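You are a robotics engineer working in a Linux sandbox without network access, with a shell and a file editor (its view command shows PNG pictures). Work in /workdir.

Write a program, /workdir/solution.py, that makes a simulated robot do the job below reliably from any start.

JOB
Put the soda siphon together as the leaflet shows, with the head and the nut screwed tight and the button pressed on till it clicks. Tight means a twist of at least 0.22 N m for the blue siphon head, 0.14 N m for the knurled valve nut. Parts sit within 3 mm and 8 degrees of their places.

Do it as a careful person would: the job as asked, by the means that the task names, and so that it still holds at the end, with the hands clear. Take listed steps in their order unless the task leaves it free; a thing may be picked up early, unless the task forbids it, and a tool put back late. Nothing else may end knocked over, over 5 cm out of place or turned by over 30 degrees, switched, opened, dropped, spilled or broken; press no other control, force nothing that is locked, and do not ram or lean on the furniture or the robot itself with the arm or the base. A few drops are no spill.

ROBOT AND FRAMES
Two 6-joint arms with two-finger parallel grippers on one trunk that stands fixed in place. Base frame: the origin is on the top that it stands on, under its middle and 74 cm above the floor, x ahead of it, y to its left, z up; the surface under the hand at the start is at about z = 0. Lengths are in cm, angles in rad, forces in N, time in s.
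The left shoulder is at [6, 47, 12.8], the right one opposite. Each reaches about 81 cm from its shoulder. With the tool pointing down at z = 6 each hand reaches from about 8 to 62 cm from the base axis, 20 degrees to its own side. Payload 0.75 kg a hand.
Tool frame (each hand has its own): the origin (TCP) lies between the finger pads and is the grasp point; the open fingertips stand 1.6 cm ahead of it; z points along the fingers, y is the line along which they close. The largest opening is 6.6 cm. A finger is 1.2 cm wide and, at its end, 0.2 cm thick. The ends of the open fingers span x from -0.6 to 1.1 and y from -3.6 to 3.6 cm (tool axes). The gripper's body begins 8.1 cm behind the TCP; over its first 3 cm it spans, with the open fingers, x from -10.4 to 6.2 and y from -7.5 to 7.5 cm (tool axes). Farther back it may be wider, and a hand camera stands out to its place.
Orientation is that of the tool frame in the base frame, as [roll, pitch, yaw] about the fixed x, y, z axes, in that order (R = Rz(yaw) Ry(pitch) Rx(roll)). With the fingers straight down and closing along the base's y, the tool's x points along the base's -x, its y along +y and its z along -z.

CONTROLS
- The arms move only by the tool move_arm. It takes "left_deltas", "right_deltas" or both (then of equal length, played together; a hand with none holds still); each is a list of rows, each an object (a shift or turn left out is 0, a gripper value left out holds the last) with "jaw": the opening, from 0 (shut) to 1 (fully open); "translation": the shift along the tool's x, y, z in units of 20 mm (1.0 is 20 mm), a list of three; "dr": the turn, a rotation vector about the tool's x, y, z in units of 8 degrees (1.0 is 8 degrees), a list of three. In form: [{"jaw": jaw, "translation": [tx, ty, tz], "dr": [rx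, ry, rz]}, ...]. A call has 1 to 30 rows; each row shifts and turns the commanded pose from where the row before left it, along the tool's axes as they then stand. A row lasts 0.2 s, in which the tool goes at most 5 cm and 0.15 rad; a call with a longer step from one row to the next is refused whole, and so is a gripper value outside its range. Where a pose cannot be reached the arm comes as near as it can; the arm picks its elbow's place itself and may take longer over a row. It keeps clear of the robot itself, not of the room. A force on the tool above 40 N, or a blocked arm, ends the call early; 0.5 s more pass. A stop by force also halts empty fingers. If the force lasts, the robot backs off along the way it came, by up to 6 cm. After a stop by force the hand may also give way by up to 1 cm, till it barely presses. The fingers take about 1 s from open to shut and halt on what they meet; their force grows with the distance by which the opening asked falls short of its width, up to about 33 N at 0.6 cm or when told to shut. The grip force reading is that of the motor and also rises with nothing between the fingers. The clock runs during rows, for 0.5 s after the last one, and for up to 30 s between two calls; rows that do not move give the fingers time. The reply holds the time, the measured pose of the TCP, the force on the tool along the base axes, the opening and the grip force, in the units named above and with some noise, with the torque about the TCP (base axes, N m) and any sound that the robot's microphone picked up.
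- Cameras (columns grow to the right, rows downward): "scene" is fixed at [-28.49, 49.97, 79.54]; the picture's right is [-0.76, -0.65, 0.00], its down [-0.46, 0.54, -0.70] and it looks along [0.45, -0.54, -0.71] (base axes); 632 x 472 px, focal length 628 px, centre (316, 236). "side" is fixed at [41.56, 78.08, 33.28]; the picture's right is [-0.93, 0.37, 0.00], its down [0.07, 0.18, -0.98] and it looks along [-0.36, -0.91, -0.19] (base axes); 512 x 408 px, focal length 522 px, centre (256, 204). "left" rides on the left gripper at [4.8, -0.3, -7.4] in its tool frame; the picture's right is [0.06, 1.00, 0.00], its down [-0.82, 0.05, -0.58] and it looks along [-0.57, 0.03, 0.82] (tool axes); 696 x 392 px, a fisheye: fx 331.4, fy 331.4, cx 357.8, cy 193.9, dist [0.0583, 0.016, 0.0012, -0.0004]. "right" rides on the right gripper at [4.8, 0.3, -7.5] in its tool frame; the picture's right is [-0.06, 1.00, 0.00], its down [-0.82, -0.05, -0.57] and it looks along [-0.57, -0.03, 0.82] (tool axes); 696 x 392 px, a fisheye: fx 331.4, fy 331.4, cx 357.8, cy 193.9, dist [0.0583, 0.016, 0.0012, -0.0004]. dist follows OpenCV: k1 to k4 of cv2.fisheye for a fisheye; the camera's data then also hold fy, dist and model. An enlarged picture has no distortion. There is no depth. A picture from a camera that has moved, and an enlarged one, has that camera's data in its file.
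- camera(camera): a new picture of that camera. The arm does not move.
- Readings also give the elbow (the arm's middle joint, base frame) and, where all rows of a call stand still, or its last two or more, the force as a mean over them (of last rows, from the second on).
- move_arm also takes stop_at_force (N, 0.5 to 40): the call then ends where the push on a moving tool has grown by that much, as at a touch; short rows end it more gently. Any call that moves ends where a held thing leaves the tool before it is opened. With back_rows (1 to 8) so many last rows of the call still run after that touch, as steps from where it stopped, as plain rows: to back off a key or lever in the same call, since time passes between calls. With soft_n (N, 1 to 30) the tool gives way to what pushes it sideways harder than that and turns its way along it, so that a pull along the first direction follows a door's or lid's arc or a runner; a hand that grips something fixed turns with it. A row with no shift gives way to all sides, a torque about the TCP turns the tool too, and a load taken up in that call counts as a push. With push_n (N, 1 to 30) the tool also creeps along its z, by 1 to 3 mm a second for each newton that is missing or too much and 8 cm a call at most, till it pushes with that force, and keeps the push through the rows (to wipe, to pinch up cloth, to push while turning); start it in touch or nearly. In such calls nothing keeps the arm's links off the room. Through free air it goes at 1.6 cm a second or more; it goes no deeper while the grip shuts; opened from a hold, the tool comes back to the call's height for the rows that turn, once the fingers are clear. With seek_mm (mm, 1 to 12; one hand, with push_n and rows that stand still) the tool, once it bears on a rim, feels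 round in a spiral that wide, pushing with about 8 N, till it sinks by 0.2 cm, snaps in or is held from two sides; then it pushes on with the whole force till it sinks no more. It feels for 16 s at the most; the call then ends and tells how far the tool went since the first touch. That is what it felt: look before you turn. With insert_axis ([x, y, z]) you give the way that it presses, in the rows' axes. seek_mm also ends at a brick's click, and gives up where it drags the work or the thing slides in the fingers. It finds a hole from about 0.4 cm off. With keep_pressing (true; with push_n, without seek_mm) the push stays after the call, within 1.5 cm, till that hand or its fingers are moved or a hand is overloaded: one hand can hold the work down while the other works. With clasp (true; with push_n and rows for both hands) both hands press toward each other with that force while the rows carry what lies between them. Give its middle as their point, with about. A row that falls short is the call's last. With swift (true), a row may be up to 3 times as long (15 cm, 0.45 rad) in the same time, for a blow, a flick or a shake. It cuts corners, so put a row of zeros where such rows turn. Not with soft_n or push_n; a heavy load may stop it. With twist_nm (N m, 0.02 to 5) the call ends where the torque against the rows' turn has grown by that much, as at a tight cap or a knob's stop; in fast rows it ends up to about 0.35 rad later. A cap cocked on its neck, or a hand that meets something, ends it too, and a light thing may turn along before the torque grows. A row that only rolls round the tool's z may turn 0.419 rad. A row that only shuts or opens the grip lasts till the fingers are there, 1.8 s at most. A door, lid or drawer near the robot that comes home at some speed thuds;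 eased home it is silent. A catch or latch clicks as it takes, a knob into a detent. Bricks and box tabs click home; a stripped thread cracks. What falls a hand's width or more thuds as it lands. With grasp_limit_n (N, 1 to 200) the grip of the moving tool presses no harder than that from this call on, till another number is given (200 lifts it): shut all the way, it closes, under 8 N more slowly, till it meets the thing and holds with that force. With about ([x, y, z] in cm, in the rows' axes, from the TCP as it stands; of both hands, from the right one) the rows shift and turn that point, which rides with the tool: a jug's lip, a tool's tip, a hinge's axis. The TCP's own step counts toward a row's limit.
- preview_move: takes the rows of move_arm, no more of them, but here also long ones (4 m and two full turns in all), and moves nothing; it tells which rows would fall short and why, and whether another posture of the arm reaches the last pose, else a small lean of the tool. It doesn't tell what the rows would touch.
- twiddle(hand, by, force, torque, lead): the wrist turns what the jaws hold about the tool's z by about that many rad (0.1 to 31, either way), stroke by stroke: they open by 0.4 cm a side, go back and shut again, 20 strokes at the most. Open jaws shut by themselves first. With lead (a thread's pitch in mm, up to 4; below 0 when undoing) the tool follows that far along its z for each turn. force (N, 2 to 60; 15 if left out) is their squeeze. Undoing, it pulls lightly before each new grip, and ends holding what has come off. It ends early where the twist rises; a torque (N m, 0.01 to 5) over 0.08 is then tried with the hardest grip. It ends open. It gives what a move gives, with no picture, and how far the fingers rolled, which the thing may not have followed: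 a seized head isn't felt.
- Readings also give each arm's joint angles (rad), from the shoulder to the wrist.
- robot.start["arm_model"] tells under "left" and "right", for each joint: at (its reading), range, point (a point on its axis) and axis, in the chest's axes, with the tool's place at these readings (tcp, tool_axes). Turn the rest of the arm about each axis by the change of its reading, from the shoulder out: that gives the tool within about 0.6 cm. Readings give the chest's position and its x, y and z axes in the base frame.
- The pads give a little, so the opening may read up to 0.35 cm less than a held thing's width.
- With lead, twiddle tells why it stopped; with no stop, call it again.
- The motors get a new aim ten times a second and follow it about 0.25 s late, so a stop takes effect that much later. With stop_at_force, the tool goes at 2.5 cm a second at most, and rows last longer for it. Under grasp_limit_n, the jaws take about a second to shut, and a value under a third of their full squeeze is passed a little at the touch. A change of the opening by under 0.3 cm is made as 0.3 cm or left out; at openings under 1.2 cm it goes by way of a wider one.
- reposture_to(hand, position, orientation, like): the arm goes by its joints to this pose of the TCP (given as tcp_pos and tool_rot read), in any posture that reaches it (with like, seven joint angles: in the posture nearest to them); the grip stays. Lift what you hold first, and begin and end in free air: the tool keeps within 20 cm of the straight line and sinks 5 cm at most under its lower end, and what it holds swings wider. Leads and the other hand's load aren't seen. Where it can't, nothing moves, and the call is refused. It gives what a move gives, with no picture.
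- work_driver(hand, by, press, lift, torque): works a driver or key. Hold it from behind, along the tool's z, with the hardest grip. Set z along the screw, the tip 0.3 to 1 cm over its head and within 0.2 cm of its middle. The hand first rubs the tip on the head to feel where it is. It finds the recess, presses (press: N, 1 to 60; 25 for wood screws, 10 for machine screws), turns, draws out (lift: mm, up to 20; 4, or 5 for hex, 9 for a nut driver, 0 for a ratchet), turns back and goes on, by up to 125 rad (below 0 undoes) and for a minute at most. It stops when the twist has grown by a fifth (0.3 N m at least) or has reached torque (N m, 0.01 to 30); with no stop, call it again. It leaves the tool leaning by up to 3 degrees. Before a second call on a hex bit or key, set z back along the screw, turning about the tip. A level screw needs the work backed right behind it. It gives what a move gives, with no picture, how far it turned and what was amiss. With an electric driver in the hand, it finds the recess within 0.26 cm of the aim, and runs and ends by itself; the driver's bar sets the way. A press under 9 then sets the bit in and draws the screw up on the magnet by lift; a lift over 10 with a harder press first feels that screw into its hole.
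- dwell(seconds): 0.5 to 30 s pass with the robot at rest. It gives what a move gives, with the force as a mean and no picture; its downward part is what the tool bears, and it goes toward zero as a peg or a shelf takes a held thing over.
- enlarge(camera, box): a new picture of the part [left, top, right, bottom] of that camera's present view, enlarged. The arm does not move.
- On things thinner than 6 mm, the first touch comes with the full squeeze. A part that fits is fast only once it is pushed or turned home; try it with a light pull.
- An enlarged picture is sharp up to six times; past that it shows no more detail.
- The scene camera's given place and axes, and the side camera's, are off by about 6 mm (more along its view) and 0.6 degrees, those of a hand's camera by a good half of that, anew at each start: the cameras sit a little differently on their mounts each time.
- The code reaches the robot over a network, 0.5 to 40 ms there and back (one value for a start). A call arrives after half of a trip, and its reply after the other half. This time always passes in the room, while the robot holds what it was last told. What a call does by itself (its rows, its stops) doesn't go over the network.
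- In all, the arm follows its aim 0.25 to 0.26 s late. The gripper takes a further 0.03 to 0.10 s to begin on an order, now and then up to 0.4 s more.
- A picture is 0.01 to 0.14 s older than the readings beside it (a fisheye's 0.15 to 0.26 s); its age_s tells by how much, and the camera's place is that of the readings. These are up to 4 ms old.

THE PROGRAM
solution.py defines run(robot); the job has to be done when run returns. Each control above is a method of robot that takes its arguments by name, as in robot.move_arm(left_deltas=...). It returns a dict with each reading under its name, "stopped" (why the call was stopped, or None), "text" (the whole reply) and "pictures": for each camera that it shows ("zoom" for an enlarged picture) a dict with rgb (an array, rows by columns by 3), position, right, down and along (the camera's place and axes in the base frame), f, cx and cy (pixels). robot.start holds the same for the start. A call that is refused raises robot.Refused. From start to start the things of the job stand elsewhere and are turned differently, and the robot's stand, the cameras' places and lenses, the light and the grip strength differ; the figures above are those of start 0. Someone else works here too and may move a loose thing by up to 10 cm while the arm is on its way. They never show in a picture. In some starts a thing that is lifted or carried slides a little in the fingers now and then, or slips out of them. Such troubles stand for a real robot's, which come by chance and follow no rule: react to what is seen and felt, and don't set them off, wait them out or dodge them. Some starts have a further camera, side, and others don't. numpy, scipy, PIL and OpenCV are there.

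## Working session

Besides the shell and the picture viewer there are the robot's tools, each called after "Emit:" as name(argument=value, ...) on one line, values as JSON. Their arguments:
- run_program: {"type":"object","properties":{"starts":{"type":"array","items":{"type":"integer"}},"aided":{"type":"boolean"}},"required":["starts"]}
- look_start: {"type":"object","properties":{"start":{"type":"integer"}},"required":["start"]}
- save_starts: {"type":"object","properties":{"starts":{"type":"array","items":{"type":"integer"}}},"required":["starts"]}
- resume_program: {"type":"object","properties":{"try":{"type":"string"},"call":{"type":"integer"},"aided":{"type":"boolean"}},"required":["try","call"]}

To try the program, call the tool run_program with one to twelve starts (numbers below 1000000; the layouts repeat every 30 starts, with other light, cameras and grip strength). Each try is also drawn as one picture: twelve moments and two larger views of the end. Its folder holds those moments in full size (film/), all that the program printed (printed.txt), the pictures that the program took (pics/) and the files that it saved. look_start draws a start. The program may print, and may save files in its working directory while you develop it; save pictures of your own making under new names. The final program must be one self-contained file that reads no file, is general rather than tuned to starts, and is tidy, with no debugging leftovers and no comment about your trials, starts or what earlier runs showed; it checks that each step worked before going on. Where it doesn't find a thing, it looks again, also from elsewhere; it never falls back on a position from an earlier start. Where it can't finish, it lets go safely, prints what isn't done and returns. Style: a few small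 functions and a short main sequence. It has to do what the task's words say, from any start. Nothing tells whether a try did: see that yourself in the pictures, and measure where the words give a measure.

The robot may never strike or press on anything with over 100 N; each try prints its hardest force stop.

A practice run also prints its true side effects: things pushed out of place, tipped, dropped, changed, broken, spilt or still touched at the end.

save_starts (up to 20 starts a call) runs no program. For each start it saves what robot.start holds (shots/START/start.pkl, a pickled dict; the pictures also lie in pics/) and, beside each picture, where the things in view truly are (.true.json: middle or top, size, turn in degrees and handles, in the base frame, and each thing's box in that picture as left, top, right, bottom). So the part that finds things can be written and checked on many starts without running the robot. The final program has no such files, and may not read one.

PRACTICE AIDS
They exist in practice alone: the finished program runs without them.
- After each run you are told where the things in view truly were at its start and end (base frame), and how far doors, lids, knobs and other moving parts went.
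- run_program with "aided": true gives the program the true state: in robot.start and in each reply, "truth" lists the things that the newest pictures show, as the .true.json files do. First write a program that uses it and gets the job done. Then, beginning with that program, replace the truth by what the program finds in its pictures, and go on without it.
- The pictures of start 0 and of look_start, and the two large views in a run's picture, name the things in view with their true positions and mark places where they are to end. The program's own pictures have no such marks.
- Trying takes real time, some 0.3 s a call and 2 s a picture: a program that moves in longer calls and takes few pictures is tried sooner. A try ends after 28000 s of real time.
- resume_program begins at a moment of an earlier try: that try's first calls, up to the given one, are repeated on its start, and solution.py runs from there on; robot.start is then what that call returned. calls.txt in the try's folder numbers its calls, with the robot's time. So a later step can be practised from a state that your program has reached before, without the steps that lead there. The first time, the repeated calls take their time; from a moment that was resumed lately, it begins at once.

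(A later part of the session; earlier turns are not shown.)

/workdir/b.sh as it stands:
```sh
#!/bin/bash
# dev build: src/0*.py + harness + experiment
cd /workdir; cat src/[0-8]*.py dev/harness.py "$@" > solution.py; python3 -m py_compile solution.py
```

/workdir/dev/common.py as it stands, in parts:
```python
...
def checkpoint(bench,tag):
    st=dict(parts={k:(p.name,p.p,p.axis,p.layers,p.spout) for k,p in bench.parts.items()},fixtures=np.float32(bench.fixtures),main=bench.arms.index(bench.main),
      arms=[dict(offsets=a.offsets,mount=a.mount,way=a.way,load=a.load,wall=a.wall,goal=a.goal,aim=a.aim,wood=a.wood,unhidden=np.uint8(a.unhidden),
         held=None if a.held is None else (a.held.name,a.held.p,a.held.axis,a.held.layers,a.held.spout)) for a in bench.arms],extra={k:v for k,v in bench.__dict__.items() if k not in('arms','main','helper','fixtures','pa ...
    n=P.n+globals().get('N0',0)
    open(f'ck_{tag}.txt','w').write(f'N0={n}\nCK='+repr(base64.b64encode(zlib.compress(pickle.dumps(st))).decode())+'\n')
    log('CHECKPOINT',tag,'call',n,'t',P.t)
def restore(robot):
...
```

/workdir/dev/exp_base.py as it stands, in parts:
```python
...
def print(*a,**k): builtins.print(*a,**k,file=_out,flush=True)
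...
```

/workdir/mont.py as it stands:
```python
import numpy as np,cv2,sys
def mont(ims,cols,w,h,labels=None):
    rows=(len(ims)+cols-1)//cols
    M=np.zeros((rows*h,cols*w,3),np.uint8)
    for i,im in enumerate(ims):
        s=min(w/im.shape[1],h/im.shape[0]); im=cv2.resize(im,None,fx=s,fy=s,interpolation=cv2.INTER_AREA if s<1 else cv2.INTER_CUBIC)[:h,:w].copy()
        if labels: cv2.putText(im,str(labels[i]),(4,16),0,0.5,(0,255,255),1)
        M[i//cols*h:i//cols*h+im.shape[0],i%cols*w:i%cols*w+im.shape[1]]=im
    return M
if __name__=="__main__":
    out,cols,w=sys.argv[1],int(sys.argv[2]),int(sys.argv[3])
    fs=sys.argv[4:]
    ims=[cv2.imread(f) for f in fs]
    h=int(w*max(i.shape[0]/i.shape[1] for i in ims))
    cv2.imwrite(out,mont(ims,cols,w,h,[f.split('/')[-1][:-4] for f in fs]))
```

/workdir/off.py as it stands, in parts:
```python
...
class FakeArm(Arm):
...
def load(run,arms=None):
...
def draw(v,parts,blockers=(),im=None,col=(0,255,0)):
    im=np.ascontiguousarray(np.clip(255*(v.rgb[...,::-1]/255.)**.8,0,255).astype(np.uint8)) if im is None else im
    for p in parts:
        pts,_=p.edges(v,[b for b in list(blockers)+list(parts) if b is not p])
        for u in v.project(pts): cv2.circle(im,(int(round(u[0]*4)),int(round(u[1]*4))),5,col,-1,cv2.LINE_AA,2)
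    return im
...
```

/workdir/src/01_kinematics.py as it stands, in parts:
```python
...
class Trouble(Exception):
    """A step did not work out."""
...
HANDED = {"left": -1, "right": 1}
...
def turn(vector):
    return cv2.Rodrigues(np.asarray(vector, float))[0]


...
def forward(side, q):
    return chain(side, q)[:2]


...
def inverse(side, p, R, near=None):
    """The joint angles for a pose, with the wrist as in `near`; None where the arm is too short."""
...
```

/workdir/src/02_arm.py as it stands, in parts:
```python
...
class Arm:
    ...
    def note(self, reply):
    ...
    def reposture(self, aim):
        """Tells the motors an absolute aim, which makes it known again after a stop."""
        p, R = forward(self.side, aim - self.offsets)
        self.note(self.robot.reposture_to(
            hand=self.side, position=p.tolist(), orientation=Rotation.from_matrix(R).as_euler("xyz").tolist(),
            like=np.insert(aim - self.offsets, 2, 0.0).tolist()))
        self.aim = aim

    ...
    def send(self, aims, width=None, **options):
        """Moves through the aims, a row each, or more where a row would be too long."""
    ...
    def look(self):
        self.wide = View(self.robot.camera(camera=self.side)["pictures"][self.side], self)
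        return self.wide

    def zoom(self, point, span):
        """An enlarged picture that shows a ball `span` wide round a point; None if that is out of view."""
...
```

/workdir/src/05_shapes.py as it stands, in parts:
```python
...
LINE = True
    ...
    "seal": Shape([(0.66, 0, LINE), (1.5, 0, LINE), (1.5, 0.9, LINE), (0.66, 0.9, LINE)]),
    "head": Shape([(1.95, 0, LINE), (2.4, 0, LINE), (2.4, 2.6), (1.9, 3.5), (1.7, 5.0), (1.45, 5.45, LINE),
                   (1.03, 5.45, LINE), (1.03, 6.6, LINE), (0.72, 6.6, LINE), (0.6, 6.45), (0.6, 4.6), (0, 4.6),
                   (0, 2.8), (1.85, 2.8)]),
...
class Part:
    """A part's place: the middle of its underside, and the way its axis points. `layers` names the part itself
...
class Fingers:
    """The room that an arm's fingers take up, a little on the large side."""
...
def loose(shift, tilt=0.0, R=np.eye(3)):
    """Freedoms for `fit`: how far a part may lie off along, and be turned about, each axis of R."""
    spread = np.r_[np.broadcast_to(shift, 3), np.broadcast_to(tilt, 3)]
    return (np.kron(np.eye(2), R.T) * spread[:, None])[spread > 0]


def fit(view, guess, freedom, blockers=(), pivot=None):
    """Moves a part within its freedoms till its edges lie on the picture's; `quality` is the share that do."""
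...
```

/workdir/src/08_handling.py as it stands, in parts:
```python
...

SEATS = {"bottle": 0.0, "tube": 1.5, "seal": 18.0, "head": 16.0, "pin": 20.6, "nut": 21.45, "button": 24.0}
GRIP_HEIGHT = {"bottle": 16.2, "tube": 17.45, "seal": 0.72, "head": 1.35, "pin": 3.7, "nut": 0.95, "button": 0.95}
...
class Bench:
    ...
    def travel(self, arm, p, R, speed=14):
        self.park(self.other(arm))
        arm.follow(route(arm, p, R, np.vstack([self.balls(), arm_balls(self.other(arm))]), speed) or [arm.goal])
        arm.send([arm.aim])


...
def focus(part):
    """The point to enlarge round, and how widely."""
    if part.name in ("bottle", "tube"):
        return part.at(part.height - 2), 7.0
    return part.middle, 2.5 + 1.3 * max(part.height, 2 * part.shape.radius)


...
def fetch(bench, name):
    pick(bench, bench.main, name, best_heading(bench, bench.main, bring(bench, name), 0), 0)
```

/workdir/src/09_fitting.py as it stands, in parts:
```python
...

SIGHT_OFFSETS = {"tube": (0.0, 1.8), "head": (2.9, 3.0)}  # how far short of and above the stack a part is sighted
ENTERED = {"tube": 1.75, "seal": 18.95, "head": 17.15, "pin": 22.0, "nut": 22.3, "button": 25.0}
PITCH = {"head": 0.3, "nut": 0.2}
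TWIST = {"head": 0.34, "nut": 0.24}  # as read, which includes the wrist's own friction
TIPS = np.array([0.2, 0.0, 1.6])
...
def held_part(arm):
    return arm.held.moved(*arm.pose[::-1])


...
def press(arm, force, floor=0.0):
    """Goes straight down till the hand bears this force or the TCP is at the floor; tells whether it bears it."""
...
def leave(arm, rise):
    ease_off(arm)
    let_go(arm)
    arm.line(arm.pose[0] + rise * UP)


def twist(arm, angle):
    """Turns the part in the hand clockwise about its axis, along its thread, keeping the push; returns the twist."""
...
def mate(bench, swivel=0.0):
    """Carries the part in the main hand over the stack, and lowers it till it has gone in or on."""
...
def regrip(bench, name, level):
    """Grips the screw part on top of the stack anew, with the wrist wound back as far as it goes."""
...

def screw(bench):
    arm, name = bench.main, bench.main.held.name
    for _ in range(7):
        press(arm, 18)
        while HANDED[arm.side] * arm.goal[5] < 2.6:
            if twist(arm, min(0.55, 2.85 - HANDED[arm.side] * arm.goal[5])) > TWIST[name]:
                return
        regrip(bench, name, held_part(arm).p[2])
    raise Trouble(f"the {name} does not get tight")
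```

```bash
cd /workdir && cat $(ls -d runs/* | tail -1)/out.txt | cut -c1-190
```

```text
held 7 [0.13 0.01 2.15] [ 0.    0.01 -1.  ] was [ 0.18 -0.    2.33] [ 0.  0. -1.] 0.66 terr [-1.33 -0.75  0.12] tilt 0
stack 8 [ 20.91 -21.79   0.04] [ 0.01 -0.19  0.01] 0.48 terr [ 0.21 -0.09 -0.01] tilt 0
[13] above p [ 20.7  -21.84  22.05] e [-0.09  0.03  0.22] er [ 0.15 -0.04 -0.04] lag [ -5 -27   4   2  -8  -6] F [5.2, 12.3, 4.2] M [-0.38, 0.25, -0.03] o 4.74 29.6
[14] z 17.31 p [ 20.76 -21.82  19.46] e [-0.03  0.04  0.12] er [-0.05  0.02  0.01] lag [-5  0  6  3 -9 -5] F [0.6, -0.4, 6.4] M [-0.36, 0.28, -0.01] o 4.74 29.9
[15] press p [ 20.84 -21.8   19.15] e [0.04 0.06 0.16] er [-0.05 -0.06  0.02] lag [ -4  -1   9   4 -10  -4] F [1.7, 2.4, 13.5] M [-0.49, 0.29, 0.01] o 4.74 29.9
[15] z 17.00 p [ 20.84 -21.8   19.15] e [0.04 0.06 0.16] er [-0.05 -0.06  0.02] lag [ -4  -1   9   4 -10  -4] F [1.7, 2.4, 13.5] M [-0.49, 0.29, 0.01] o 4.74 29.9
[16] press p [ 20.84 -21.81  19.14] e [0.04 0.05 0.35] er [ 0.14 -0.19  0.14] lag [ -4   3  11   5 -13  -2] F [1.5, 4.3, 19.2] M [-0.55, 0.23, 0.03] o 4.74 29.4
[17] twist 0.55 z 16.96 j5 -2.17 Fz 9.5 Mz 0.13 o 4.74
[18] twist 0.55 z 16.92 j5 -1.62 Fz 5.6 Mz 0.05 o 4.7
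[19] twist 0.55 z 16.88 j5 -1.07 Fz 8.4 Mz 0.12 o 4.7
[20] twist 0.55 z 16.84 j5 -0.52 Fz 7.9 Mz 0.12 o 4.7
[21] twist 0.55 z 16.81 j5 0.02 Fz 13.0 Mz 0.12 o 4.7
[22] twist 0.55 z 16.77 j5 0.56 Fz 16.2 Mz 0.08 o 4.7
[23] twist 0.55 z 16.71 j5 1.12 Fz 21.1 Mz 0.09 o 4.7
[24] twist 0.55 z 16.70 j5 1.67 Fz 17.8 Mz 0.08 o 4.7
[25] twist 0.55 z 16.66 j5 2.22 Fz 17.5 Mz 0.11 o 4.7
[26] twist 0.55 z 16.62 j5 2.79 Fz 14.4 Mz 0.08 o 4.66
regrip 33 [ 20.76 -21.63  16.77] [-0.16 -0.    0.15] 0.62 [16.6, 23.2] 0 [ 20.6 -21.6   8.8] -102.0
[39] press p [ 20.74 -21.62  18.95] e [-0.02  0.01  0.32] er [ 0.34 -0.25 -0.22] lag [ -5 -19   6   4  -9  -2] F [5.9, 10.6, 9.6] M [-0.53, 0.58, 0.05] o 4.81 30.0
[40] press p [ 20.89 -21.63  18.86] e [0.13 0.01 0.62] er [ 0.48 -0.57 -0.33] lag [ -3  10  13   8 -14  -9] F [0.8, 1.6, 19.1] M [-0.33, 0.02, 0.05] o 4.81 29.7
[41] twist 0.55 z 16.66 j5 -0.10 Fz 20.8 Mz 0.07 o 4.81
[42] twist 0.55 z 16.60 j5 0.45 Fz 19.9 Mz 0.09 o 4.81
[43] twist 0.55 z 16.56 j5 1.00 Fz 16.6 Mz 0.08 o 4.81
[44] twist 0.55 z 16.51 j5 1.55 Fz 22.2 Mz 0.09 o 4.81
[45] twist 0.55 z 16.48 j5 2.09 Fz 18.5 Mz 0.09 o 4.81
[46] twist 0.55 z 16.45 j5 2.65 Fz 20.2 Mz 0.06 o 4.81
regrip 53 [ 20.94 -21.61  16.68] [-0.   -0.08  0.23] 0.67 [16.5, 23.1] 0 [ 20.6 -21.6   8.8] -103.0
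[58] press p [ 20.94 -21.54  19.07] e [0.01 0.07 0.55] er [ 0.4  -0.11  0.06] lag [ -3   6  15   1 -16   5] F [0.2, 4.5, 22.0] M [-0.55, 0.2, 0.07] o 4.7 29.8
[59] twist 0.55 z 16.66 j5 -2.21 Fz 20.4 Mz 0.08 o 4.7
[60] twist 0.55 z 16.63 j5 -1.66 Fz 20.3 Mz 0.08 o 4.7
[61] twist 0.55 z 16.57 j5 -1.11 Fz 20.0 Mz 0.09 o 4.7
[62] twist 0.55 z 16.52 j5 -0.57 Fz 20.5 Mz 0.08 o 4.7
[63] twist 0.55 z 16.46 j5 -0.02 Fz 17.5 Mz 0.11 o 4.7
[64] twist 0.55 z 16.42 j5 0.54 Fz 22.7 Mz 0.09 o 4.7
[65] twist 0.55 z 16.40 j5 1.09 Fz 17.8 Mz 0.0 o 4.7
[66] twist 0.55 z 16.36 j5 1.64 Fz 20.4 Mz 0.09 o 4.66
[67] twist 0.55 z 16.32 j5 2.19 Fz 19.8 Mz 0.08 o 4.66
[68] twist 0.55 z 16.28 j5 2.74 Fz 14.7 Mz 0.08 o 4.66
regrip 75 [ 20.78 -21.65  16.4 ] [-0.09 -0.12  0.12] 0.62 [16.2, 22.8] 0 [ 20.6 -21.5   8.8] -103.0
[81] press p [ 20.74 -21.39  18.79] e [-0.03  0.26  0.53] er [ 1.27 -0.32 -0.06] lag [-5 11  9 -3 -1 -5] F [2.8, 7.3, 24.5] M [-0.67, 0.25, 0.05] o 4.81 30.2
[82] twist 0.55 z 16.34 j5 -0.70 Fz 19.4 Mz 0.09 o 4.81
[83] twist 0.55 z 16.28 j5 -0.15 Fz 15.3 Mz 0.07 o 4.81
[84] twist 0.55 z 16.22 j5 0.40 Fz 14.0 Mz 0.04 o 4.81
[85] twist 0.55 z 16.18 j5 0.94 Fz 13.8 Mz 0.09 o 4.81
[86] twist 0.55 z 16.14 j5 1.49 Fz 22.8 Mz 0.07 o 4.81
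[87] twist 0.55 z 16.09 j5 2.05 Fz 21.5 Mz 0.06 o 4.81
[88] twist 0.55 z 16.03 j5 2.59 Fz 22.3 Mz 0.1 o 4.81
[89] twist 0.26 z 16.01 j5 2.85 Fz 20.9 Mz 0.12 o 4.81
regrip 96 [ 20.87 -21.49  16.23] [ 0.01 -0.02  0.22] 0.66 [16.0, 22.6] 0 [ 20.6 -21.5   8.8] -103.0
[102] press p [ 20.77 -21.56  18.4 ] e [-0.1  -0.06  0.32] er [ 0.2  -0.31 -0.12] lag [ -7  10   3   6 -10 -10] F [0.8, 0.7, 22.6] M [-0.63, -0.01, 0.0] o 4.77 29.8
[103] twist 0.55 z 16.04 j5 -2.21 Fz 18.4 Mz 0.3 o 4.77
[104] twist 0.55 z 15.82 j5 -1.67 Fz 14.2 Mz 0.28 o 4.66
[105] twist 0.55 z 15.70 j5 -1.10 Fz 13.1 Mz 0.25 o 4.66
[106] twist 0.55 z 15.61 j5 -0.56 Fz 10.1 Mz 0.21 o 4.66
[107] twist 0.55 z 15.58 j5 -0.02 Fz 10.6 Mz 0.16 o 4.66
[108] twist 0.55 z 15.44 j5 0.53 Fz 14.7 Mz 0.33 o 4.66
[109] twist 0.55 z 15.34 j5 1.08 Fz 12.3 Mz 0.35 o 4.66
{'head': (-166.0, 0, [16.0, 22.6], [18.7, -21.7, 19.3]), 'bottle': (72.0, 0, [0.0, 17.5], [20.5, -21.2, 8.8])}
CHECKPOINT headdone call 329 t 517.2
find pin 118 [  4.   -21.     6.35] [  4.06 -20.78   4.  ] [0. 0. 1.] 0.85 terr [ 0.06  0.02 -0.05] tilt 0
pick pin 121 right 1.64 0 [  4.08 -20.82   4.  ] [ 0.01 -0.04  0.  ] 0.89 terr [ 0.08 -0.02 -0.05] tilt 0
[126] at grip p [  3.87 -20.73   8.92] e [-0.21  0.09  0.22] er [ 0.39  0.17 -0.27] lag [-14 -36 -10   1  11 -15] F [-0.7, 0.6, -8.9] M [0.18, -0.02, 0.04] o 6.59 0.0
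[127] gripped p [  4.08 -20.63   9.09] e [0.   0.19 0.38] er [ 0.68 -0.13 -0.27] lag [-10 -33  -7   7   9 -14] F [1.7, 1.1, -0.8] M [0.33, 0.01, -0.06] o 0.44 30.1
[128] lifted p [  3.91 -20.53  11.46] e [-0.17  0.29 -0.24] er [ 0.33  0.13 -0.33] lag [ -8 -34 -15   1  20 -13] F [1.5, 0.9, -9.2] M [0.45, -0.04, 0.03] o 0.44 29.6
CHECKPOINT pin call 343 t 535.5
held 133 [0.26 0.15 4.98] [-0.01  0.   -1.  ] was [ 0.14 -0.01  4.92] [-0.01  0.   -1.  ] 0.78 terr [0.16 0.03 0.01] tilt 0
stack 134 [ 20.51 -21.22   0.11] [-0.36  0.27  0.11] 0.57 terr [0.11 0.08 0.06] tilt 0
[138] above p [ 20.8  -21.07  28.31] e [0.04 0.03 0.01] er [-0.13 -0.   -0.28] lag [-11   0 -26  -1  11 -15] F [-3.9, -8.7, -7.6] M [0.33, -0.09, 0.01] o 0.44 29.9
[139] z 21.82 p [ 20.69 -21.09  26.81] e [-0.08  0.01 -0.29] er [-0.24 -0.27 -0.25] lag [-10 -25 -10   3   3 -14] F [7.8, 10.3, 7.9] M [-0.33, 0.21, 0.03] o 0.44 29.9
[140] press p [ 20.67 -21.09  26.53] e [-0.09  0.01 -0.29] er [ 0.1  -0.35 -0.24] lag [ -9 -21 -14   8   9 -13] F [6.6, 10.0, 7.6] M [-0.39, 0.12, 0.0] o 0.44 30.1
[141] press p [ 20.64 -21.07  26.2 ] e [-0.12  0.03 -0.33] er [-0.  -0.  -0.4] lag [ -8   3 -12   3   6 -15] F [1.5, 0.4, 6.6] M [-0.42, 0.13, 0.02] o 0.44 29.7
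[142] press p [ 20.67 -21.07  25.65] e [-0.09  0.03 -0.55] er [-0.03 -0.06 -0.27] lag [ -7   3 -19   4  13 -12] F [3.5, 1.0, 7.3] M [-0.37, 0.19, 0.03] o 0.44 29.8
[143] press p [ 20.68 -21.06  25.34] e [-0.08  0.04 -0.55] er [-0.13 -0.01 -0.27] lag [ -7   1 -17   4  11 -12] F [3.3, 0.6, 6.3] M [-0.38, 0.21, 0.0] o 0.44 30.3
[144] press p [ 20.7  -21.03  25.24] e [-0.06  0.07 -0.3 ] er [ 0.08 -0.1  -0.26] lag [ -7   2 -10   4   7 -12] F [2.4, 1.5, 14.7] M [-0.26, 0.11, -0.03] o 0.44 29.7
[144] z 20.25 p [ 20.7  -21.03  25.24] e [-0.06  0.07 -0.3 ] er [ 0.08 -0.1  -0.26] lag [ -7   2 -10   4   7 -12] F [2.4, 1.5, 14.7] M [-0.26, 0.11, -0.03] o 0.44 29.7
{'pin': (52.0, 0, [20.2, 24.9], [20.3, -21.3, 22.5]), 'bottle': (71.0, 0, [0.0, 17.5], [20.4, -21.3, 8.8])}
CHECKPOINT pindone call 364 t 560.5
find nut 153 [24.5  -8.5   0.85] [24.6  -8.41  0.01] [0. 0. 1.] 0.63 terr [ 0.1   0.09 -0.04] tilt 0
move nut right (np.float64(-0.9933921827587526), 0.3) [24.22 -7.39  2.06] [ 1.14 43.6   2.06 -1.51  0.3 ]
pick nut 156 right -0.99 0.3 [24.72 -8.48  0.02] [ 0.12 -0.07  0.01] 0.64 terr [ 0.22  0.02 -0.03] tilt 0
[161] at grip p [24.71 -7.99  2.08] e [0.15 0.25 0.  ] er [ 0.64 -0.19 -0.16] lag [ -9 -40  -9   2   6 -13] F [3.0, 9.4, -3.3] M [-0.44, 0.03, -0.02] o 6.59 0.0
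[162] gripped p [24.64 -7.93  2.07] e [ 0.08  0.31 -0.01] er [ 0.95  0.07 -0.27] lag [ -8 -39 -11  -4   9 -12] F [1.1, 4.1, -1.1] M [0.11, -0.11, 0.03] o 3.07 29.8
[163] lifted p [24.1  -8.06  4.5 ] e [-0.46  0.18 -0.58] er [ 0.02  0.42 -0.29] lag [ -4 -49 -18  -6  15 -14] F [0.1, -0.7, -8.4] M [0.39, -0.22, 0.07] o 3.07 29.6
[167] put p [24.03 -7.31  2.04] e [-0.19  0.09  0.13] er [ 0.26 -0.1  -0.31] lag [-8 -2  1 -3 -6 -7] F [-1.5, 2.2, 17.4] M [-0.57, 0.16, -0.2] o 3.07 29.9
find nut 173 [24.44 -7.46  0.85] [24.42 -7.42  0.01] [0. 0. 1.] 0.64 terr [ 0.12  0.08 -0.04] tilt 0
pick nut 176 right 1.14 0 [24.4  -7.42  0.04] [-0.01  0.    0.02] 0.64 terr [ 0.1   0.08 -0.01] tilt 0
[181] at grip p [24.48 -7.45  1.84] e [ 0.08 -0.02 -0.15] er [-0.23 -0.18  0.11] lag [ -8 -50 -16  -3  15 -12] F [-0.3, -0.4, -9.7] M [0.4, -0.13, -0.09] o 6.59 0.0
[182] gripped p [24.54 -7.34  2.1 ] e [0.14 0.09 0.12] er [-0.07 -0.23  0.1 ] lag [ -8 -47 -11  -4  10 -11] F [0.4, 1.7, -1.5] M [0.34, -0.09, -0.04] o 3.11 29.9
[183] lifted p [24.34 -7.3   4.48] e [-0.07  0.13 -0.51] er [-0.04  0.04 -0.34] lag [ -6 -49 -17   3  16 -12] F [2.8, 6.4, -7.0] M [0.06, -0.01, 0.06] o 3.11 29.7
CHECKPOINT nut call 398 t 617.4
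wall 304 s cpu 12 s
```

```bash
cd /workdir
cat > t9.py <<'E'
from off import *
import base64,zlib
def ck(f):
    d={};exec(open(f).read(),d);return pickle.loads(zlib.decompress(base64.b64decode(d['CK'])))
st=ck('runs/016_start48/ck_head.txt');a=st['arms'][1]
log=pickle.load(open('runs/019_start48/log.pkl','rb'))
arm=FakeArm('right');res={}
for dec in (None,2,3,4):
    p,R=forward('right',a['aim']-a['offsets']);out=[]
    for name,k,r in log:
        if name=='move_arm' and 'right_deltas' in k:
            for row in k['right_deltas']:
                t,d=np.array(row['translation']),np.array(row['dr'])
                if dec: t,d=t.round(dec),d.round(dec)
                p=p+R@t*2;R=R@turn(np.radians(d*8))
            arm.note(r);q=inverse('right',p,R,arm.read);out.append((k['n'],(q-arm.read)*1000,len(k['right_deltas'])))
    res[dec]=out
for i,(n,l,c) in enumerate(res[None]):
    if n<135 and i%2==0: print(n,c,*[res[d][i][1].round().astype(int) for d in res])
E
python3 t9.py
```

```text
3 30 [ -1 -32   8   1   0  -6] [ -1 -35   9   4  -2  -3] [  0 -32   8   1   0  -6] [ -1 -32   8   1   0  -6]
5 1 [  4 -28   8   0  -1  -2] [  4 -33  10   2  -4   2] [  4 -29   8   0  -1  -2] [  4 -28   8   0  -1  -2]
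10 2 [ -7 -27  10   3 -16  -3] [ -6 -30  10   6 -15  -1] [ -7 -27  10   3 -16  -3] [ -7 -27  10   3 -16  -3]
12 2 [ -1 -29  -9   3  -2   1] [ -1 -33  -8   8  -2   1] [ -1 -30  -8   3  -2   1] [ -1 -29  -9   3  -2   1]
14 8 [-5  0  6  3 -9 -5] [-3 -3  6  7 -9 -6] [ -5   0   7   3 -10  -5] [ -5   0   6   3 -10  -5]
16 2 [ -4   3  11   5 -13  -2] [ -2   0  10   9 -12  -3] [ -4   3  11   5 -13  -3] [ -4   3  11   5 -13  -2]
18 4 [-4  8  6  3 -2 12] [-4  3  5 12 -1  3] [-4  7  6  3 -2 12] [-4  8  6  3 -2 12]
20 4 [-6  5  8  6 -2 11] [-5 -2  8 15 -4 -3] [-6  5  8  5 -2 10] [-6  5  8  6 -2 11]
22 4 [ -2  -2  14   3 -11  14] [  2 -10  13   9 -14  -3] [ -2  -2  15   3 -11  13] [ -2  -2  14   3 -11  14]
24 4 [-1  2  9  2 -9  9] [  3  -4   5   4  -8 -10] [-2  1 10  2 -9  9] [-1  2  9  2 -9  9]
26 4 [-7  3  7  5 -5  5] [ -3  -2   0   6   2 -20] [-7  3  8  5 -6  6] [-7  3  7  5 -5  5]
28 4 [ -2 -13  -6   3  -1  -5] [  1 -18 -14   5   6 -31] [ -2 -13  -6   3  -1  -4] [ -2 -13  -6   3  -1  -5]
30 30 [ -4  -3  -6   4  -3 -10] [  0 -20   4   4 -15 -48] [ -4  -4  -5   4  -4 -10] [ -4  -3  -6   4  -3 -10]
32 1 [-3 -3 -5  3 -3 -4] [  1 -21   6   3 -17 -41] [-3 -4 -4  3 -4 -4] [-3 -3 -5  3 -3 -3]
35 2 [-6  4  2  4 -7 -8] [ -2 -11  12   3 -24 -47] [-6  3  4  5 -8 -8] [-6  4  3  4 -7 -7]
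37 2 [  4 -29   2  -5  -7   6] [  8 -44  12  -6 -23 -33] [  4 -29   3  -5  -7   6] [  4 -29   2  -5  -7   6]
39 2 [ -5 -19   6   4  -9  -2] [ -1 -35  16   2 -26 -40] [ -5 -20   7   4 -10  -2] [ -5 -19   6   4  -9  -2]
41 4 [ -6   9  14  11 -15   1] [  0  -9  25   8 -34 -38] [ -6   8  15  11 -15   2] [ -6   9  14  11 -15   1]
43 4 [ -4   5  16   7 -17   4] [  4 -14  27   1 -38 -37] [ -4   5  16   7 -17   5] [ -4   5  16   7 -17   4]
45 4 [  1   6  14   2 -13  10] [ 13 -12  22 -10 -31 -32] [  1   6  14   2 -13  11] [  1   6  14   2 -13  10]
47 1 [  0 -12  -7   0   0  -2] [ 12 -29  -1 -12 -15 -46] [  0 -12  -7   0   1  -1] [  0 -12  -7   0   0  -2]
49 7 [ -1 -28  -9  -2   1  -5] [ 12 -48  -1 -13 -12 -48] [ -1 -28  -9  -2   2  -4] [ -1 -28  -9  -2   1  -5]
51 21 [-3 -5 -8  2  0 -8] [ 13 -38  18 -12 -37 -39] [-3 -5 -8  2  1 -4] [-3 -5 -8  2  0 -8]
54 9 [-5 -3  5  1 -7 -7] [  7 -28  23 -12 -45 -41] [-4 -3  5  2 -6 -3] [-5 -3  5  1 -7 -7]
56 2 [  1 -29 -11   2   3  -2] [ 14 -55   9 -11 -34 -32] [  1 -29 -11   2   4   3] [  1 -29 -11   2   3  -2]
58 2 [ -3   6  15   1 -16   5] [ 10 -18  32 -13 -53 -24] [ -3   6  15   1 -15   9] [ -3   6  15   1 -16   5]
60 4 [-3 12  9  2 -8  9] [ 13 -14  27 -15 -47 -22] [-3 11  9  2 -8 13] [-3 12  9  2 -8  9]
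62 4 [-2 10  9 -1 -8  7] [ 18 -13  23 -23 -45 -25] [-1  9  9 -2 -7 12] [-2 10  9 -1 -8  7]
64 4 [-3  9  8 -1 -7  4] [ 16 -12  18 -24 -38 -33] [-2  8  8 -1 -6 10] [-3  9  8 -1 -7  5]
66 4 [-3 11  6 -1 -5  4] [ 13  -9  13 -21 -30 -43] [-2 10  6 -1 -3  9] [-3 11  6 -1 -5  4]
68 4 [-4 12  4  0 -1  9] [ 10 -10  12 -16 -26 -46] [-3 12  3  0  0 15] [-4 12  4  0 -1  9]
70 4 [ -5 -11  -8   3   3  -8] [  8 -35   1 -11 -22 -64] [ -5 -12  -9   3   4  -2] [ -5 -11  -8   3   3  -7]
72 30 [ -4  -3 -13   0   6 -14] [ 12 -40   9 -10 -32 -58] [ -3  -3 -14   0   8  -9] [ -4  -3 -13   1   6 -14]
74 1 [ -3  -2 -14  -1   8 -16] [ 12 -42  10 -11 -34 -57] [ -2  -2 -15  -1  10 -10] [ -3  -2 -14  -1   8 -16]
77 2 [ -5 -27 -16  -1   9 -15] [  7 -60   3 -10 -35 -61] [ -4 -27 -18  -1  11  -9] [ -5 -27 -16  -1   9 -14]
79 2 [ -9 -26 -15   4  -2 -13] [  2 -60   5  -4 -46 -60] [ -8 -26 -17   3   0  -7] [ -9 -26 -15   4  -2 -13]
81 2 [-5 11  9 -3 -1 -5] [  6 -21  27 -13 -46 -51] [-4 11  8 -3  1  1] [-5 11  9 -3 -1 -5]
83 4 [-10  17   2   4   8  -5] [  0 -18  21  -3 -38 -58] [-9 16  1  4 10  1] [-10  17   2   4   8  -4]
85 4 [-8 14  3  3  6  1] [  3 -22  22  -5 -42 -56] [-7 14  2  3  8  7] [-8 14  3  3  6  2]
87 4 [-12   9   7   8   1  -8] [  1 -27  24  -5 -45 -68] [-12   9   6   8   3  -2] [-12   9   7   8   1  -8]
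89 2 [-8  6  9  1 -2  1] [  6 -29  23 -14 -46 -62] [-8  5  7  1  0  6] [-8  6  9  1 -3  1]
91 4 [ -6 -11  -8   3   4 -15] [  7 -48   9 -10 -39 -80] [ -6 -12  -9   3   6 -10] [ -6 -11  -8   3   4 -15]
93 30 [ -8  -4 -15   3   9 -19] [  8 -56  17  -8 -39 -61] [ -9  -4 -17   3  11 -15] [ -9  -4 -15   3   9 -19]
95 1 [ -6  -1 -16   0   8 -15] [  9 -58  19  -8 -44 -44] [ -7  -1 -18   0  10 -11] [ -6  -1 -16   0   8 -15]
98 2 [ -8 -25 -19  -2   8 -14] [  2 -74   9  -7 -46 -49] [ -9 -25 -21  -1  10 -11] [ -8 -25 -19  -2   8 -14]
100 2 [ -9 -26  -5   0   9 -14] [  0 -72  22  -4 -44 -52] [-10 -26  -7   2  11 -11] [ -9 -26  -5   0   9 -14]
102 2 [ -7  10   3   6 -10 -10] [  3 -35  28   0 -62 -46] [-8 10  2  7 -8 -6] [ -7  10   3   6 -10 -10]
104 4 [-7  9 -5  3  6 14] [  8 -36  19  -7 -46 -22] [-8  8 -6  4  7 18] [-7  9 -5  3  5 14]
106 4 [-9  5 -6  1  7  1] [  8 -36  11 -11 -40 -38] [-10   4  -8   2   9   5] [-9  5 -6  1  7  1]
108 4 [-9  1 -6  1  8  5] [  6 -37   6 -10 -33 -42] [-9  0 -7  1 10 10] [-9  1 -6  1  8  5]
110 1 [ -2 -12  -8   2   1 -12] [  9 -49   4  -7 -39 -64] [ -3 -12 -10   2   3  -7] [ -2 -12  -8   2   1 -11]
112 7 [ -9 -25 -27   1  19 -18] [  5 -71  -7  -8 -20 -67] [-10 -25 -30   1  21 -13] [ -9 -25 -27   1  19 -18]
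116 1 [-12 -29  -4   1   6 -19] [ 26 -87  46 -49 -34 -32] [-12 -27  -8   1   8 -14] [-12 -29  -4   1   6 -19]
120 1 [-12  -6  -2  -1   7 -14] [ 21 -56  42 -53 -36 -24] [-13  -5  -7  -1   9 -10] [-12  -6  -3  -1   7 -14]
123 7 [-11 -10   2  -3   4 -13] [ 13 -51  41 -58 -43 -23] [-12  -8  -2  -2   7  -9] [-12 -10   2  -3   4 -13]
125 2 [ -8 -41   1   4  13  -6] [ 17 -85  42 -50 -34 -18] [ -8 -40  -3   4  15  -2] [ -8 -41   1   4  12  -6]
127 4 [-10 -33  -7   7   9 -14] [ 16 -78  33 -46 -37 -25] [-10 -32 -12   7  12 -10] [-10 -33  -8   7   9 -14]
129 30 [-12 -27 -27   1  14 -11] [  6 -88  10  -7 -31 -63] [-12 -26 -31   1  17  -7] [-12 -27 -27   1  14 -11]
131 1 [-10 -24 -27   2  14 -11] [  7 -85  11  -6 -32 -63] [-10 -22 -31   1  17  -6] [-10 -24 -27   2  14 -11]
```

```bash
cd /workdir && head -4 runs/013_start48/calls.txt && cat >> off.py <<'E'
import base64,zlib
def ck(f):
    d={};exec(open(f).read(),d);return pickle.loads(zlib.decompress(base64.b64decode(d['CK'])))
def loadck(run,f=None):
    st=ck(f or sorted(glob.glob(run+'/ck_*.txt'))[0]);arms=[FakeArm('left'),FakeArm('right')]
    for a,d in zip(arms,st['arms']): a.offsets,a.mount,a.wood,a.unhidden=d['offsets'],d['mount'],d['wood'],np.float32(d['unhidden'])
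    return load(run,arms)
class VF(Fingers):
    def __init__(s,v): (s.p,s.R),s.opening=v.tool,v.opening
E
cat > t10.py <<'E'
from off import *
arms,views,truth=loadck('runs/019_start48');ims=[]
for v in views:
    if v.fisheye or v.n not in (33,53,96,115,134,149,133): continue
    t=v.truth;c=np.array(t['bottle']['centre'])*[1,1,0]+[.12,.05,0]
    lay={'bottle':0,'head':t['head']['foot_top_z'][0]}
    if v.n>140: lay['pin']=20.2
    p=fit(v,Part('bottle',c,layers=lay),loose([.3,.3,.001]),[VF(v)]);print(v.n,p.p-c,p.quality)
    ims.append(draw(v,[p],[VF(v)]))
print([v.n for v in views])
cv2.imwrite('v/a.jpg',mont(ims,3,600,600))
E
python3 t10.py
```

```text
1 0.8 s reposture_to
2 1.5 s reposture_to
3 6.2 s move_arm
4 8.6 s move_arm
33 [ 0.02 -0.02  0.  ] 0.5941206807944123
53 [ 0.1  -0.13  0.  ] 0.7072095420499898
96 [ 0.08 -0.12  0.  ] 0.597957332537105
133 [0.04 0.08 0.  ] 0.5545375317879168
134 [0.   0.03 0.  ] 0.4715515161652413
149 [-0.05  0.06  0.  ] 0.6016210246107501
[1, 2, 6, 7, 8, 33, 53, 75, 96, 113, 114, 117, 118, 121, 132, 133, 134, 148, 149, 152, 153, 156, 172, 173, 176]
```

View /workdir/v/a.jpg

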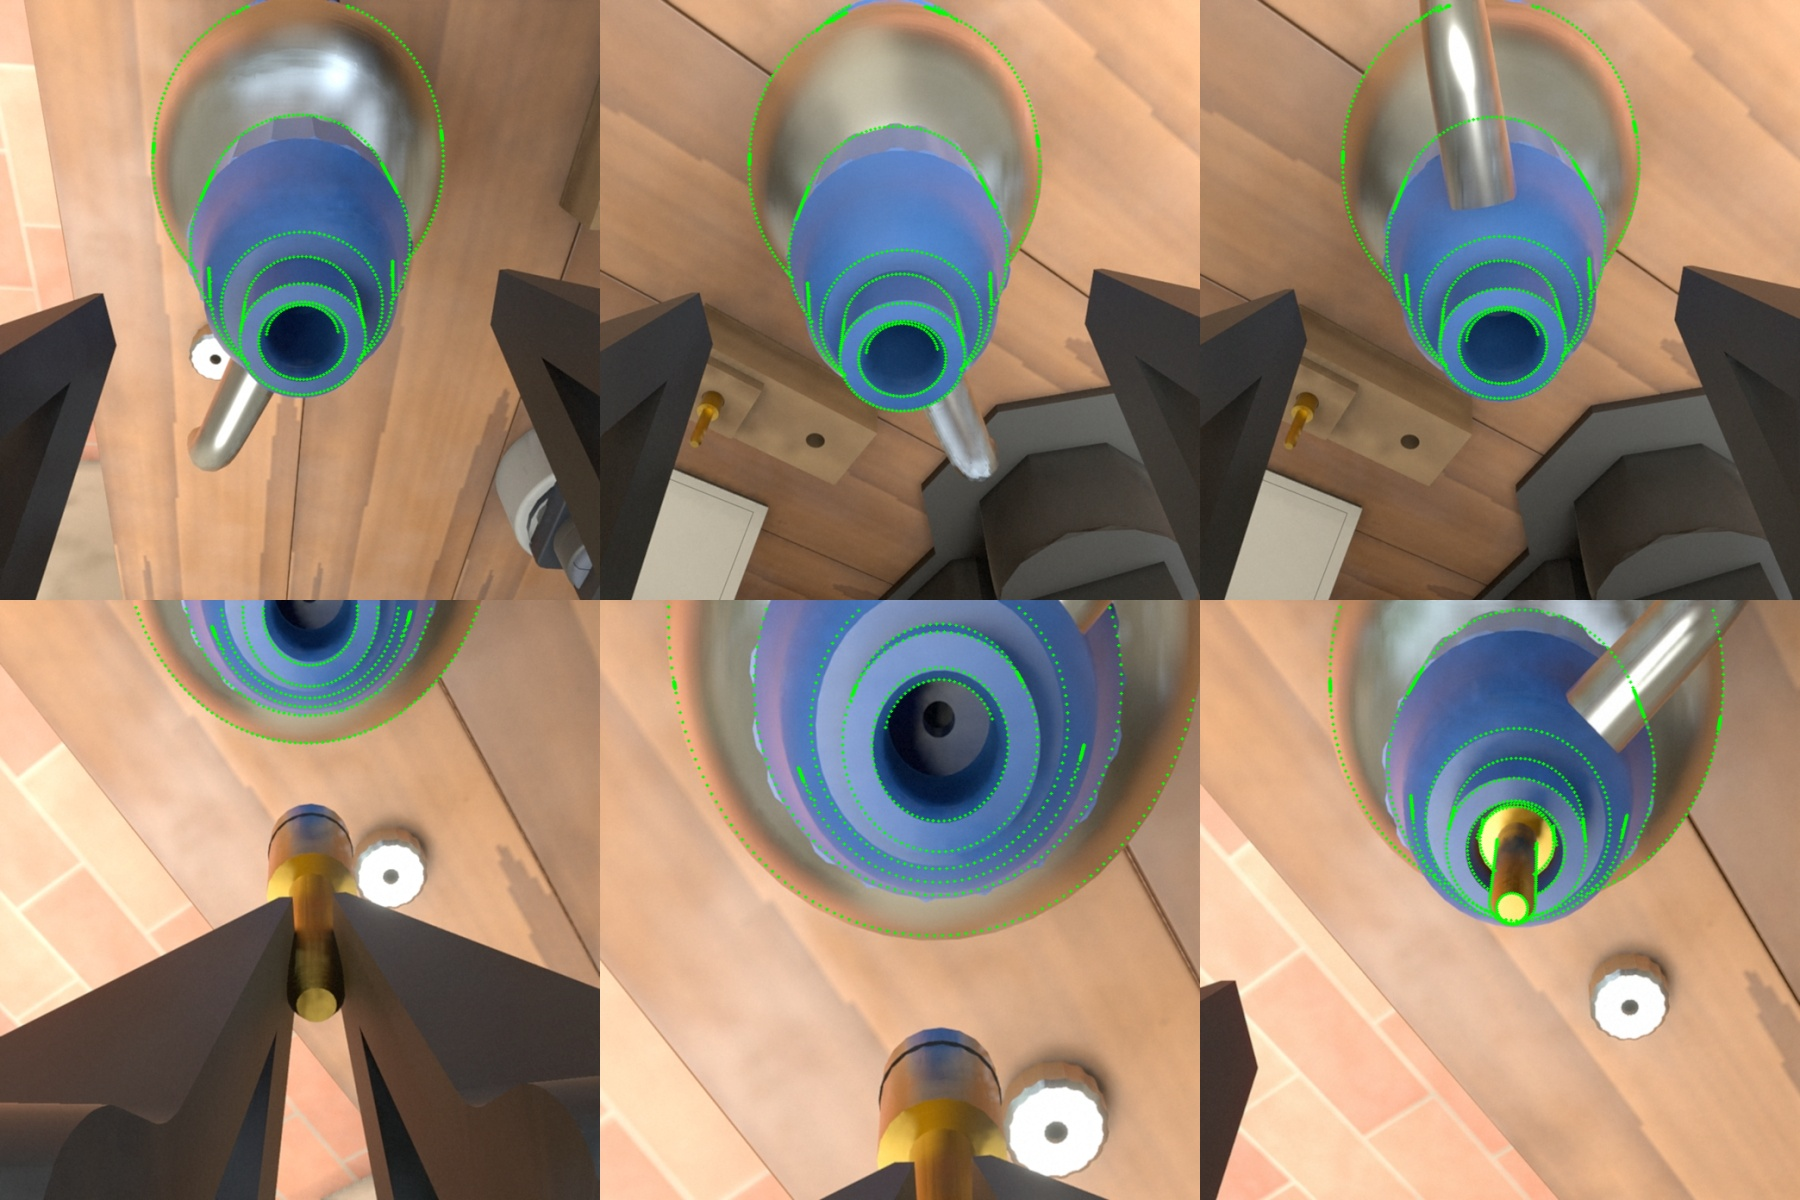

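```bash
cd /workdir && python3 - <<'E'
s=open('src/08_handling.py').read()
s=s.replace('"pin": 20.6, "nut": 21.45','"pin": 20.2, "nut": 21.45').replace('''or [arm.goal])
        arm.send([arm.aim])''','''or [arm.goal])
        arm.reposture(arm.aim)''')
open('src/08_handling.py','w').write(s)
s=open('src/05_shapes.py').read()
s=s.replace('''(2.4, 2.6), (1.9, 3.5), (1.7, 5.0), (1.45, 5.45, LINE),
                   (1.03, 5.45, LINE), (1.03, 6.6, LINE), (0.72, 6.6, LINE), (0.6, 6.45), (0.6, 4.6), (0, 4.6),''','''(2.4, 2.6), (2.05, 3.5), (1.75, 5.0), (1.5, 5.45, LINE),
                   (1.05, 5.45, LINE), (1.05, 6.6, LINE), (0.72, 6.6, LINE), (0.68, 4.2), (0, 4.2),''')
open('src/05_shapes.py','w').write(s)
s=open('src/09_fitting.py').read()
s=s.replace('''    arm.send([arm.aim])
    seen = fit(arm.zoom(*focus(part)), part, loose([0.4, 0.4, 0.15]), [Fingers(arm)])''','''    arm.reposture(arm.aim)
    seen = fit(arm.zoom(*focus(part)), part, loose([0.4, 0.4, 0.03]), [Fingers(arm)])''')
s=s[:s.index('def screw(')]+'''def screw(bench):
    """Screws the part in the main hand down, stroke by stroke. The bottle is kept from turning by the push on it."""
    arm, name = bench.main, bench.main.held.name
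    push, step, drag = 18, 0.55, [0.08]
    for _ in range(8):
        press(arm, push)
        while (room := 2.85 - HANDED[arm.side] * arm.goal[5]) > 0.15:
            torque = twist(arm, min(step, room))
            if torque > 1.25 * TIGHT[name] + np.median(drag):
                return
            if torque > np.median(drag) + 0.1:
                push, step = min(push + 5, 32), 0.15
                press(arm, push)
            else:
                drag.append(torque)
        regrip(bench, name, max(held_part(arm).p[2], SEATS[name]))
    raise Trouble(f"the {name} does not get tight")
'''
s=s.replace('TWIST = {"head": 0.34, "nut": 0.24}  # as read, which includes the wrist\'s own friction','TIGHT = {"head": 0.22, "nut": 0.14}  # N m').replace('"head": (2.9, 3.0)}','"head": (2.9, 3.0), "pin": (1.8, 2.5)}')
open('src/09_fitting.py','w').write(s)
E
cat > dev/e26.py <<'E'
def tr(arm,stack,name):
    arm.look(); arm.zoom(stack.top,7); log({k:(P.truth[k]['yaw'],P.truth[k]['tilt'],P.truth[k]['foot_top_z'],P.truth[k]['centre']) for k in (name,'bottle','pin')})
def add(b,name):
    part=held_part(b.main); leave(b.main,5); stack=b.parts['bottle']; stack.layers[name]=part.p[2]
    tr(b.main,stack,name); checkpoint(b,name+'done')
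def experiment(robot):
    b=restore(robot); arm=b.main; b.parts['bottle'].layers['pin']=20.2
    mate(b,2.7); checkpoint(b,'nuton'); screw(b); add(b,'nut')
    fetch(b,'button'); checkpoint(b,'button'); mate(b); press(arm,22); press(arm,33); add(b,'button')
E
./b.sh dev/common.py runs/019_start48/ck_nut.txt dev/e26.py
```

```text
(no output)
```

Emit:
resume_program(try="runs/019_start48", call=398, aided=true)

```text
start 48: the program ran to its end; ended at 823 s after 121 calls; force stops 0; side effects: none; picture: runs/020_start48/film.png
truly, at the start (base frame, cm): steel siphon bottle middle [15.3, -34.1, 8.8], turned -105.0 degrees; dip tube middle [4.0, -27.2, 9.2], turned 90.0 degrees; red neck seal middle [10.4, 6.4, 0.5], turned -7.0 degrees; brass valve pin middle [4.0, -20.8, 6.4], turned 90.0 degrees; blue siphon head middle [22.3, 23.2, 1.6], turned 24.0 degrees; knurled valve nut middle [24.5, -8.5, 0.9], turned 59.0 degrees; red thumb button middle [12.1, 27.0, 0.8], turned -118.0 degrees
truly, at the end (base frame, cm): steel siphon bottle middle [20.0, -21.3, 8.8], turned 25.0 degrees; red neck seal middle [20.1, -21.3, 18.3], turned 113.0 degrees; brass valve pin middle [20.0, -21.3, 22.5], turned 4.0 degrees; blue siphon head middle [18.6, -20.3, 19.3], turned 144.0 degrees; knurled valve nut middle [20.0, -21.3, 22.3], turned 132.0 degrees; red thumb button middle [14.9, 9.6, 0.8], turned 84.0 degrees; leaflet middle [-16.5, -7.9, 13.3], turned 92.0 degrees
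408, in run
    try: experiment(P)
         ~~~~~~~~~~^^^
  File "solution.py", line 1447, in experiment
    fetch(b,'button'); checkpoint(b,'button'); mate(b); press(arm,22); press(arm,33); add(b,'button')
    ~~~~~^^^^^^^^^^^^
  File "solution.py", line 1238, in fetch
    pick(bench, bench.main, name, best_heading(bench, bench.main, bring(bench, name), 0), 0)
    ~~~~^^^^^^^^^^^^^^^^^^^^^^^^^^^^^^^^^^^^^^^^^^^^^^^^^^^^^^^^^^^^^^^^^^^^^^^^^^^^^^^^^^^^
  File "solution.py", line 1110, in pick
    raise Trouble(f"the fingers missed the {name}")
<run_path>.Trouble: the fingers missed the button
```

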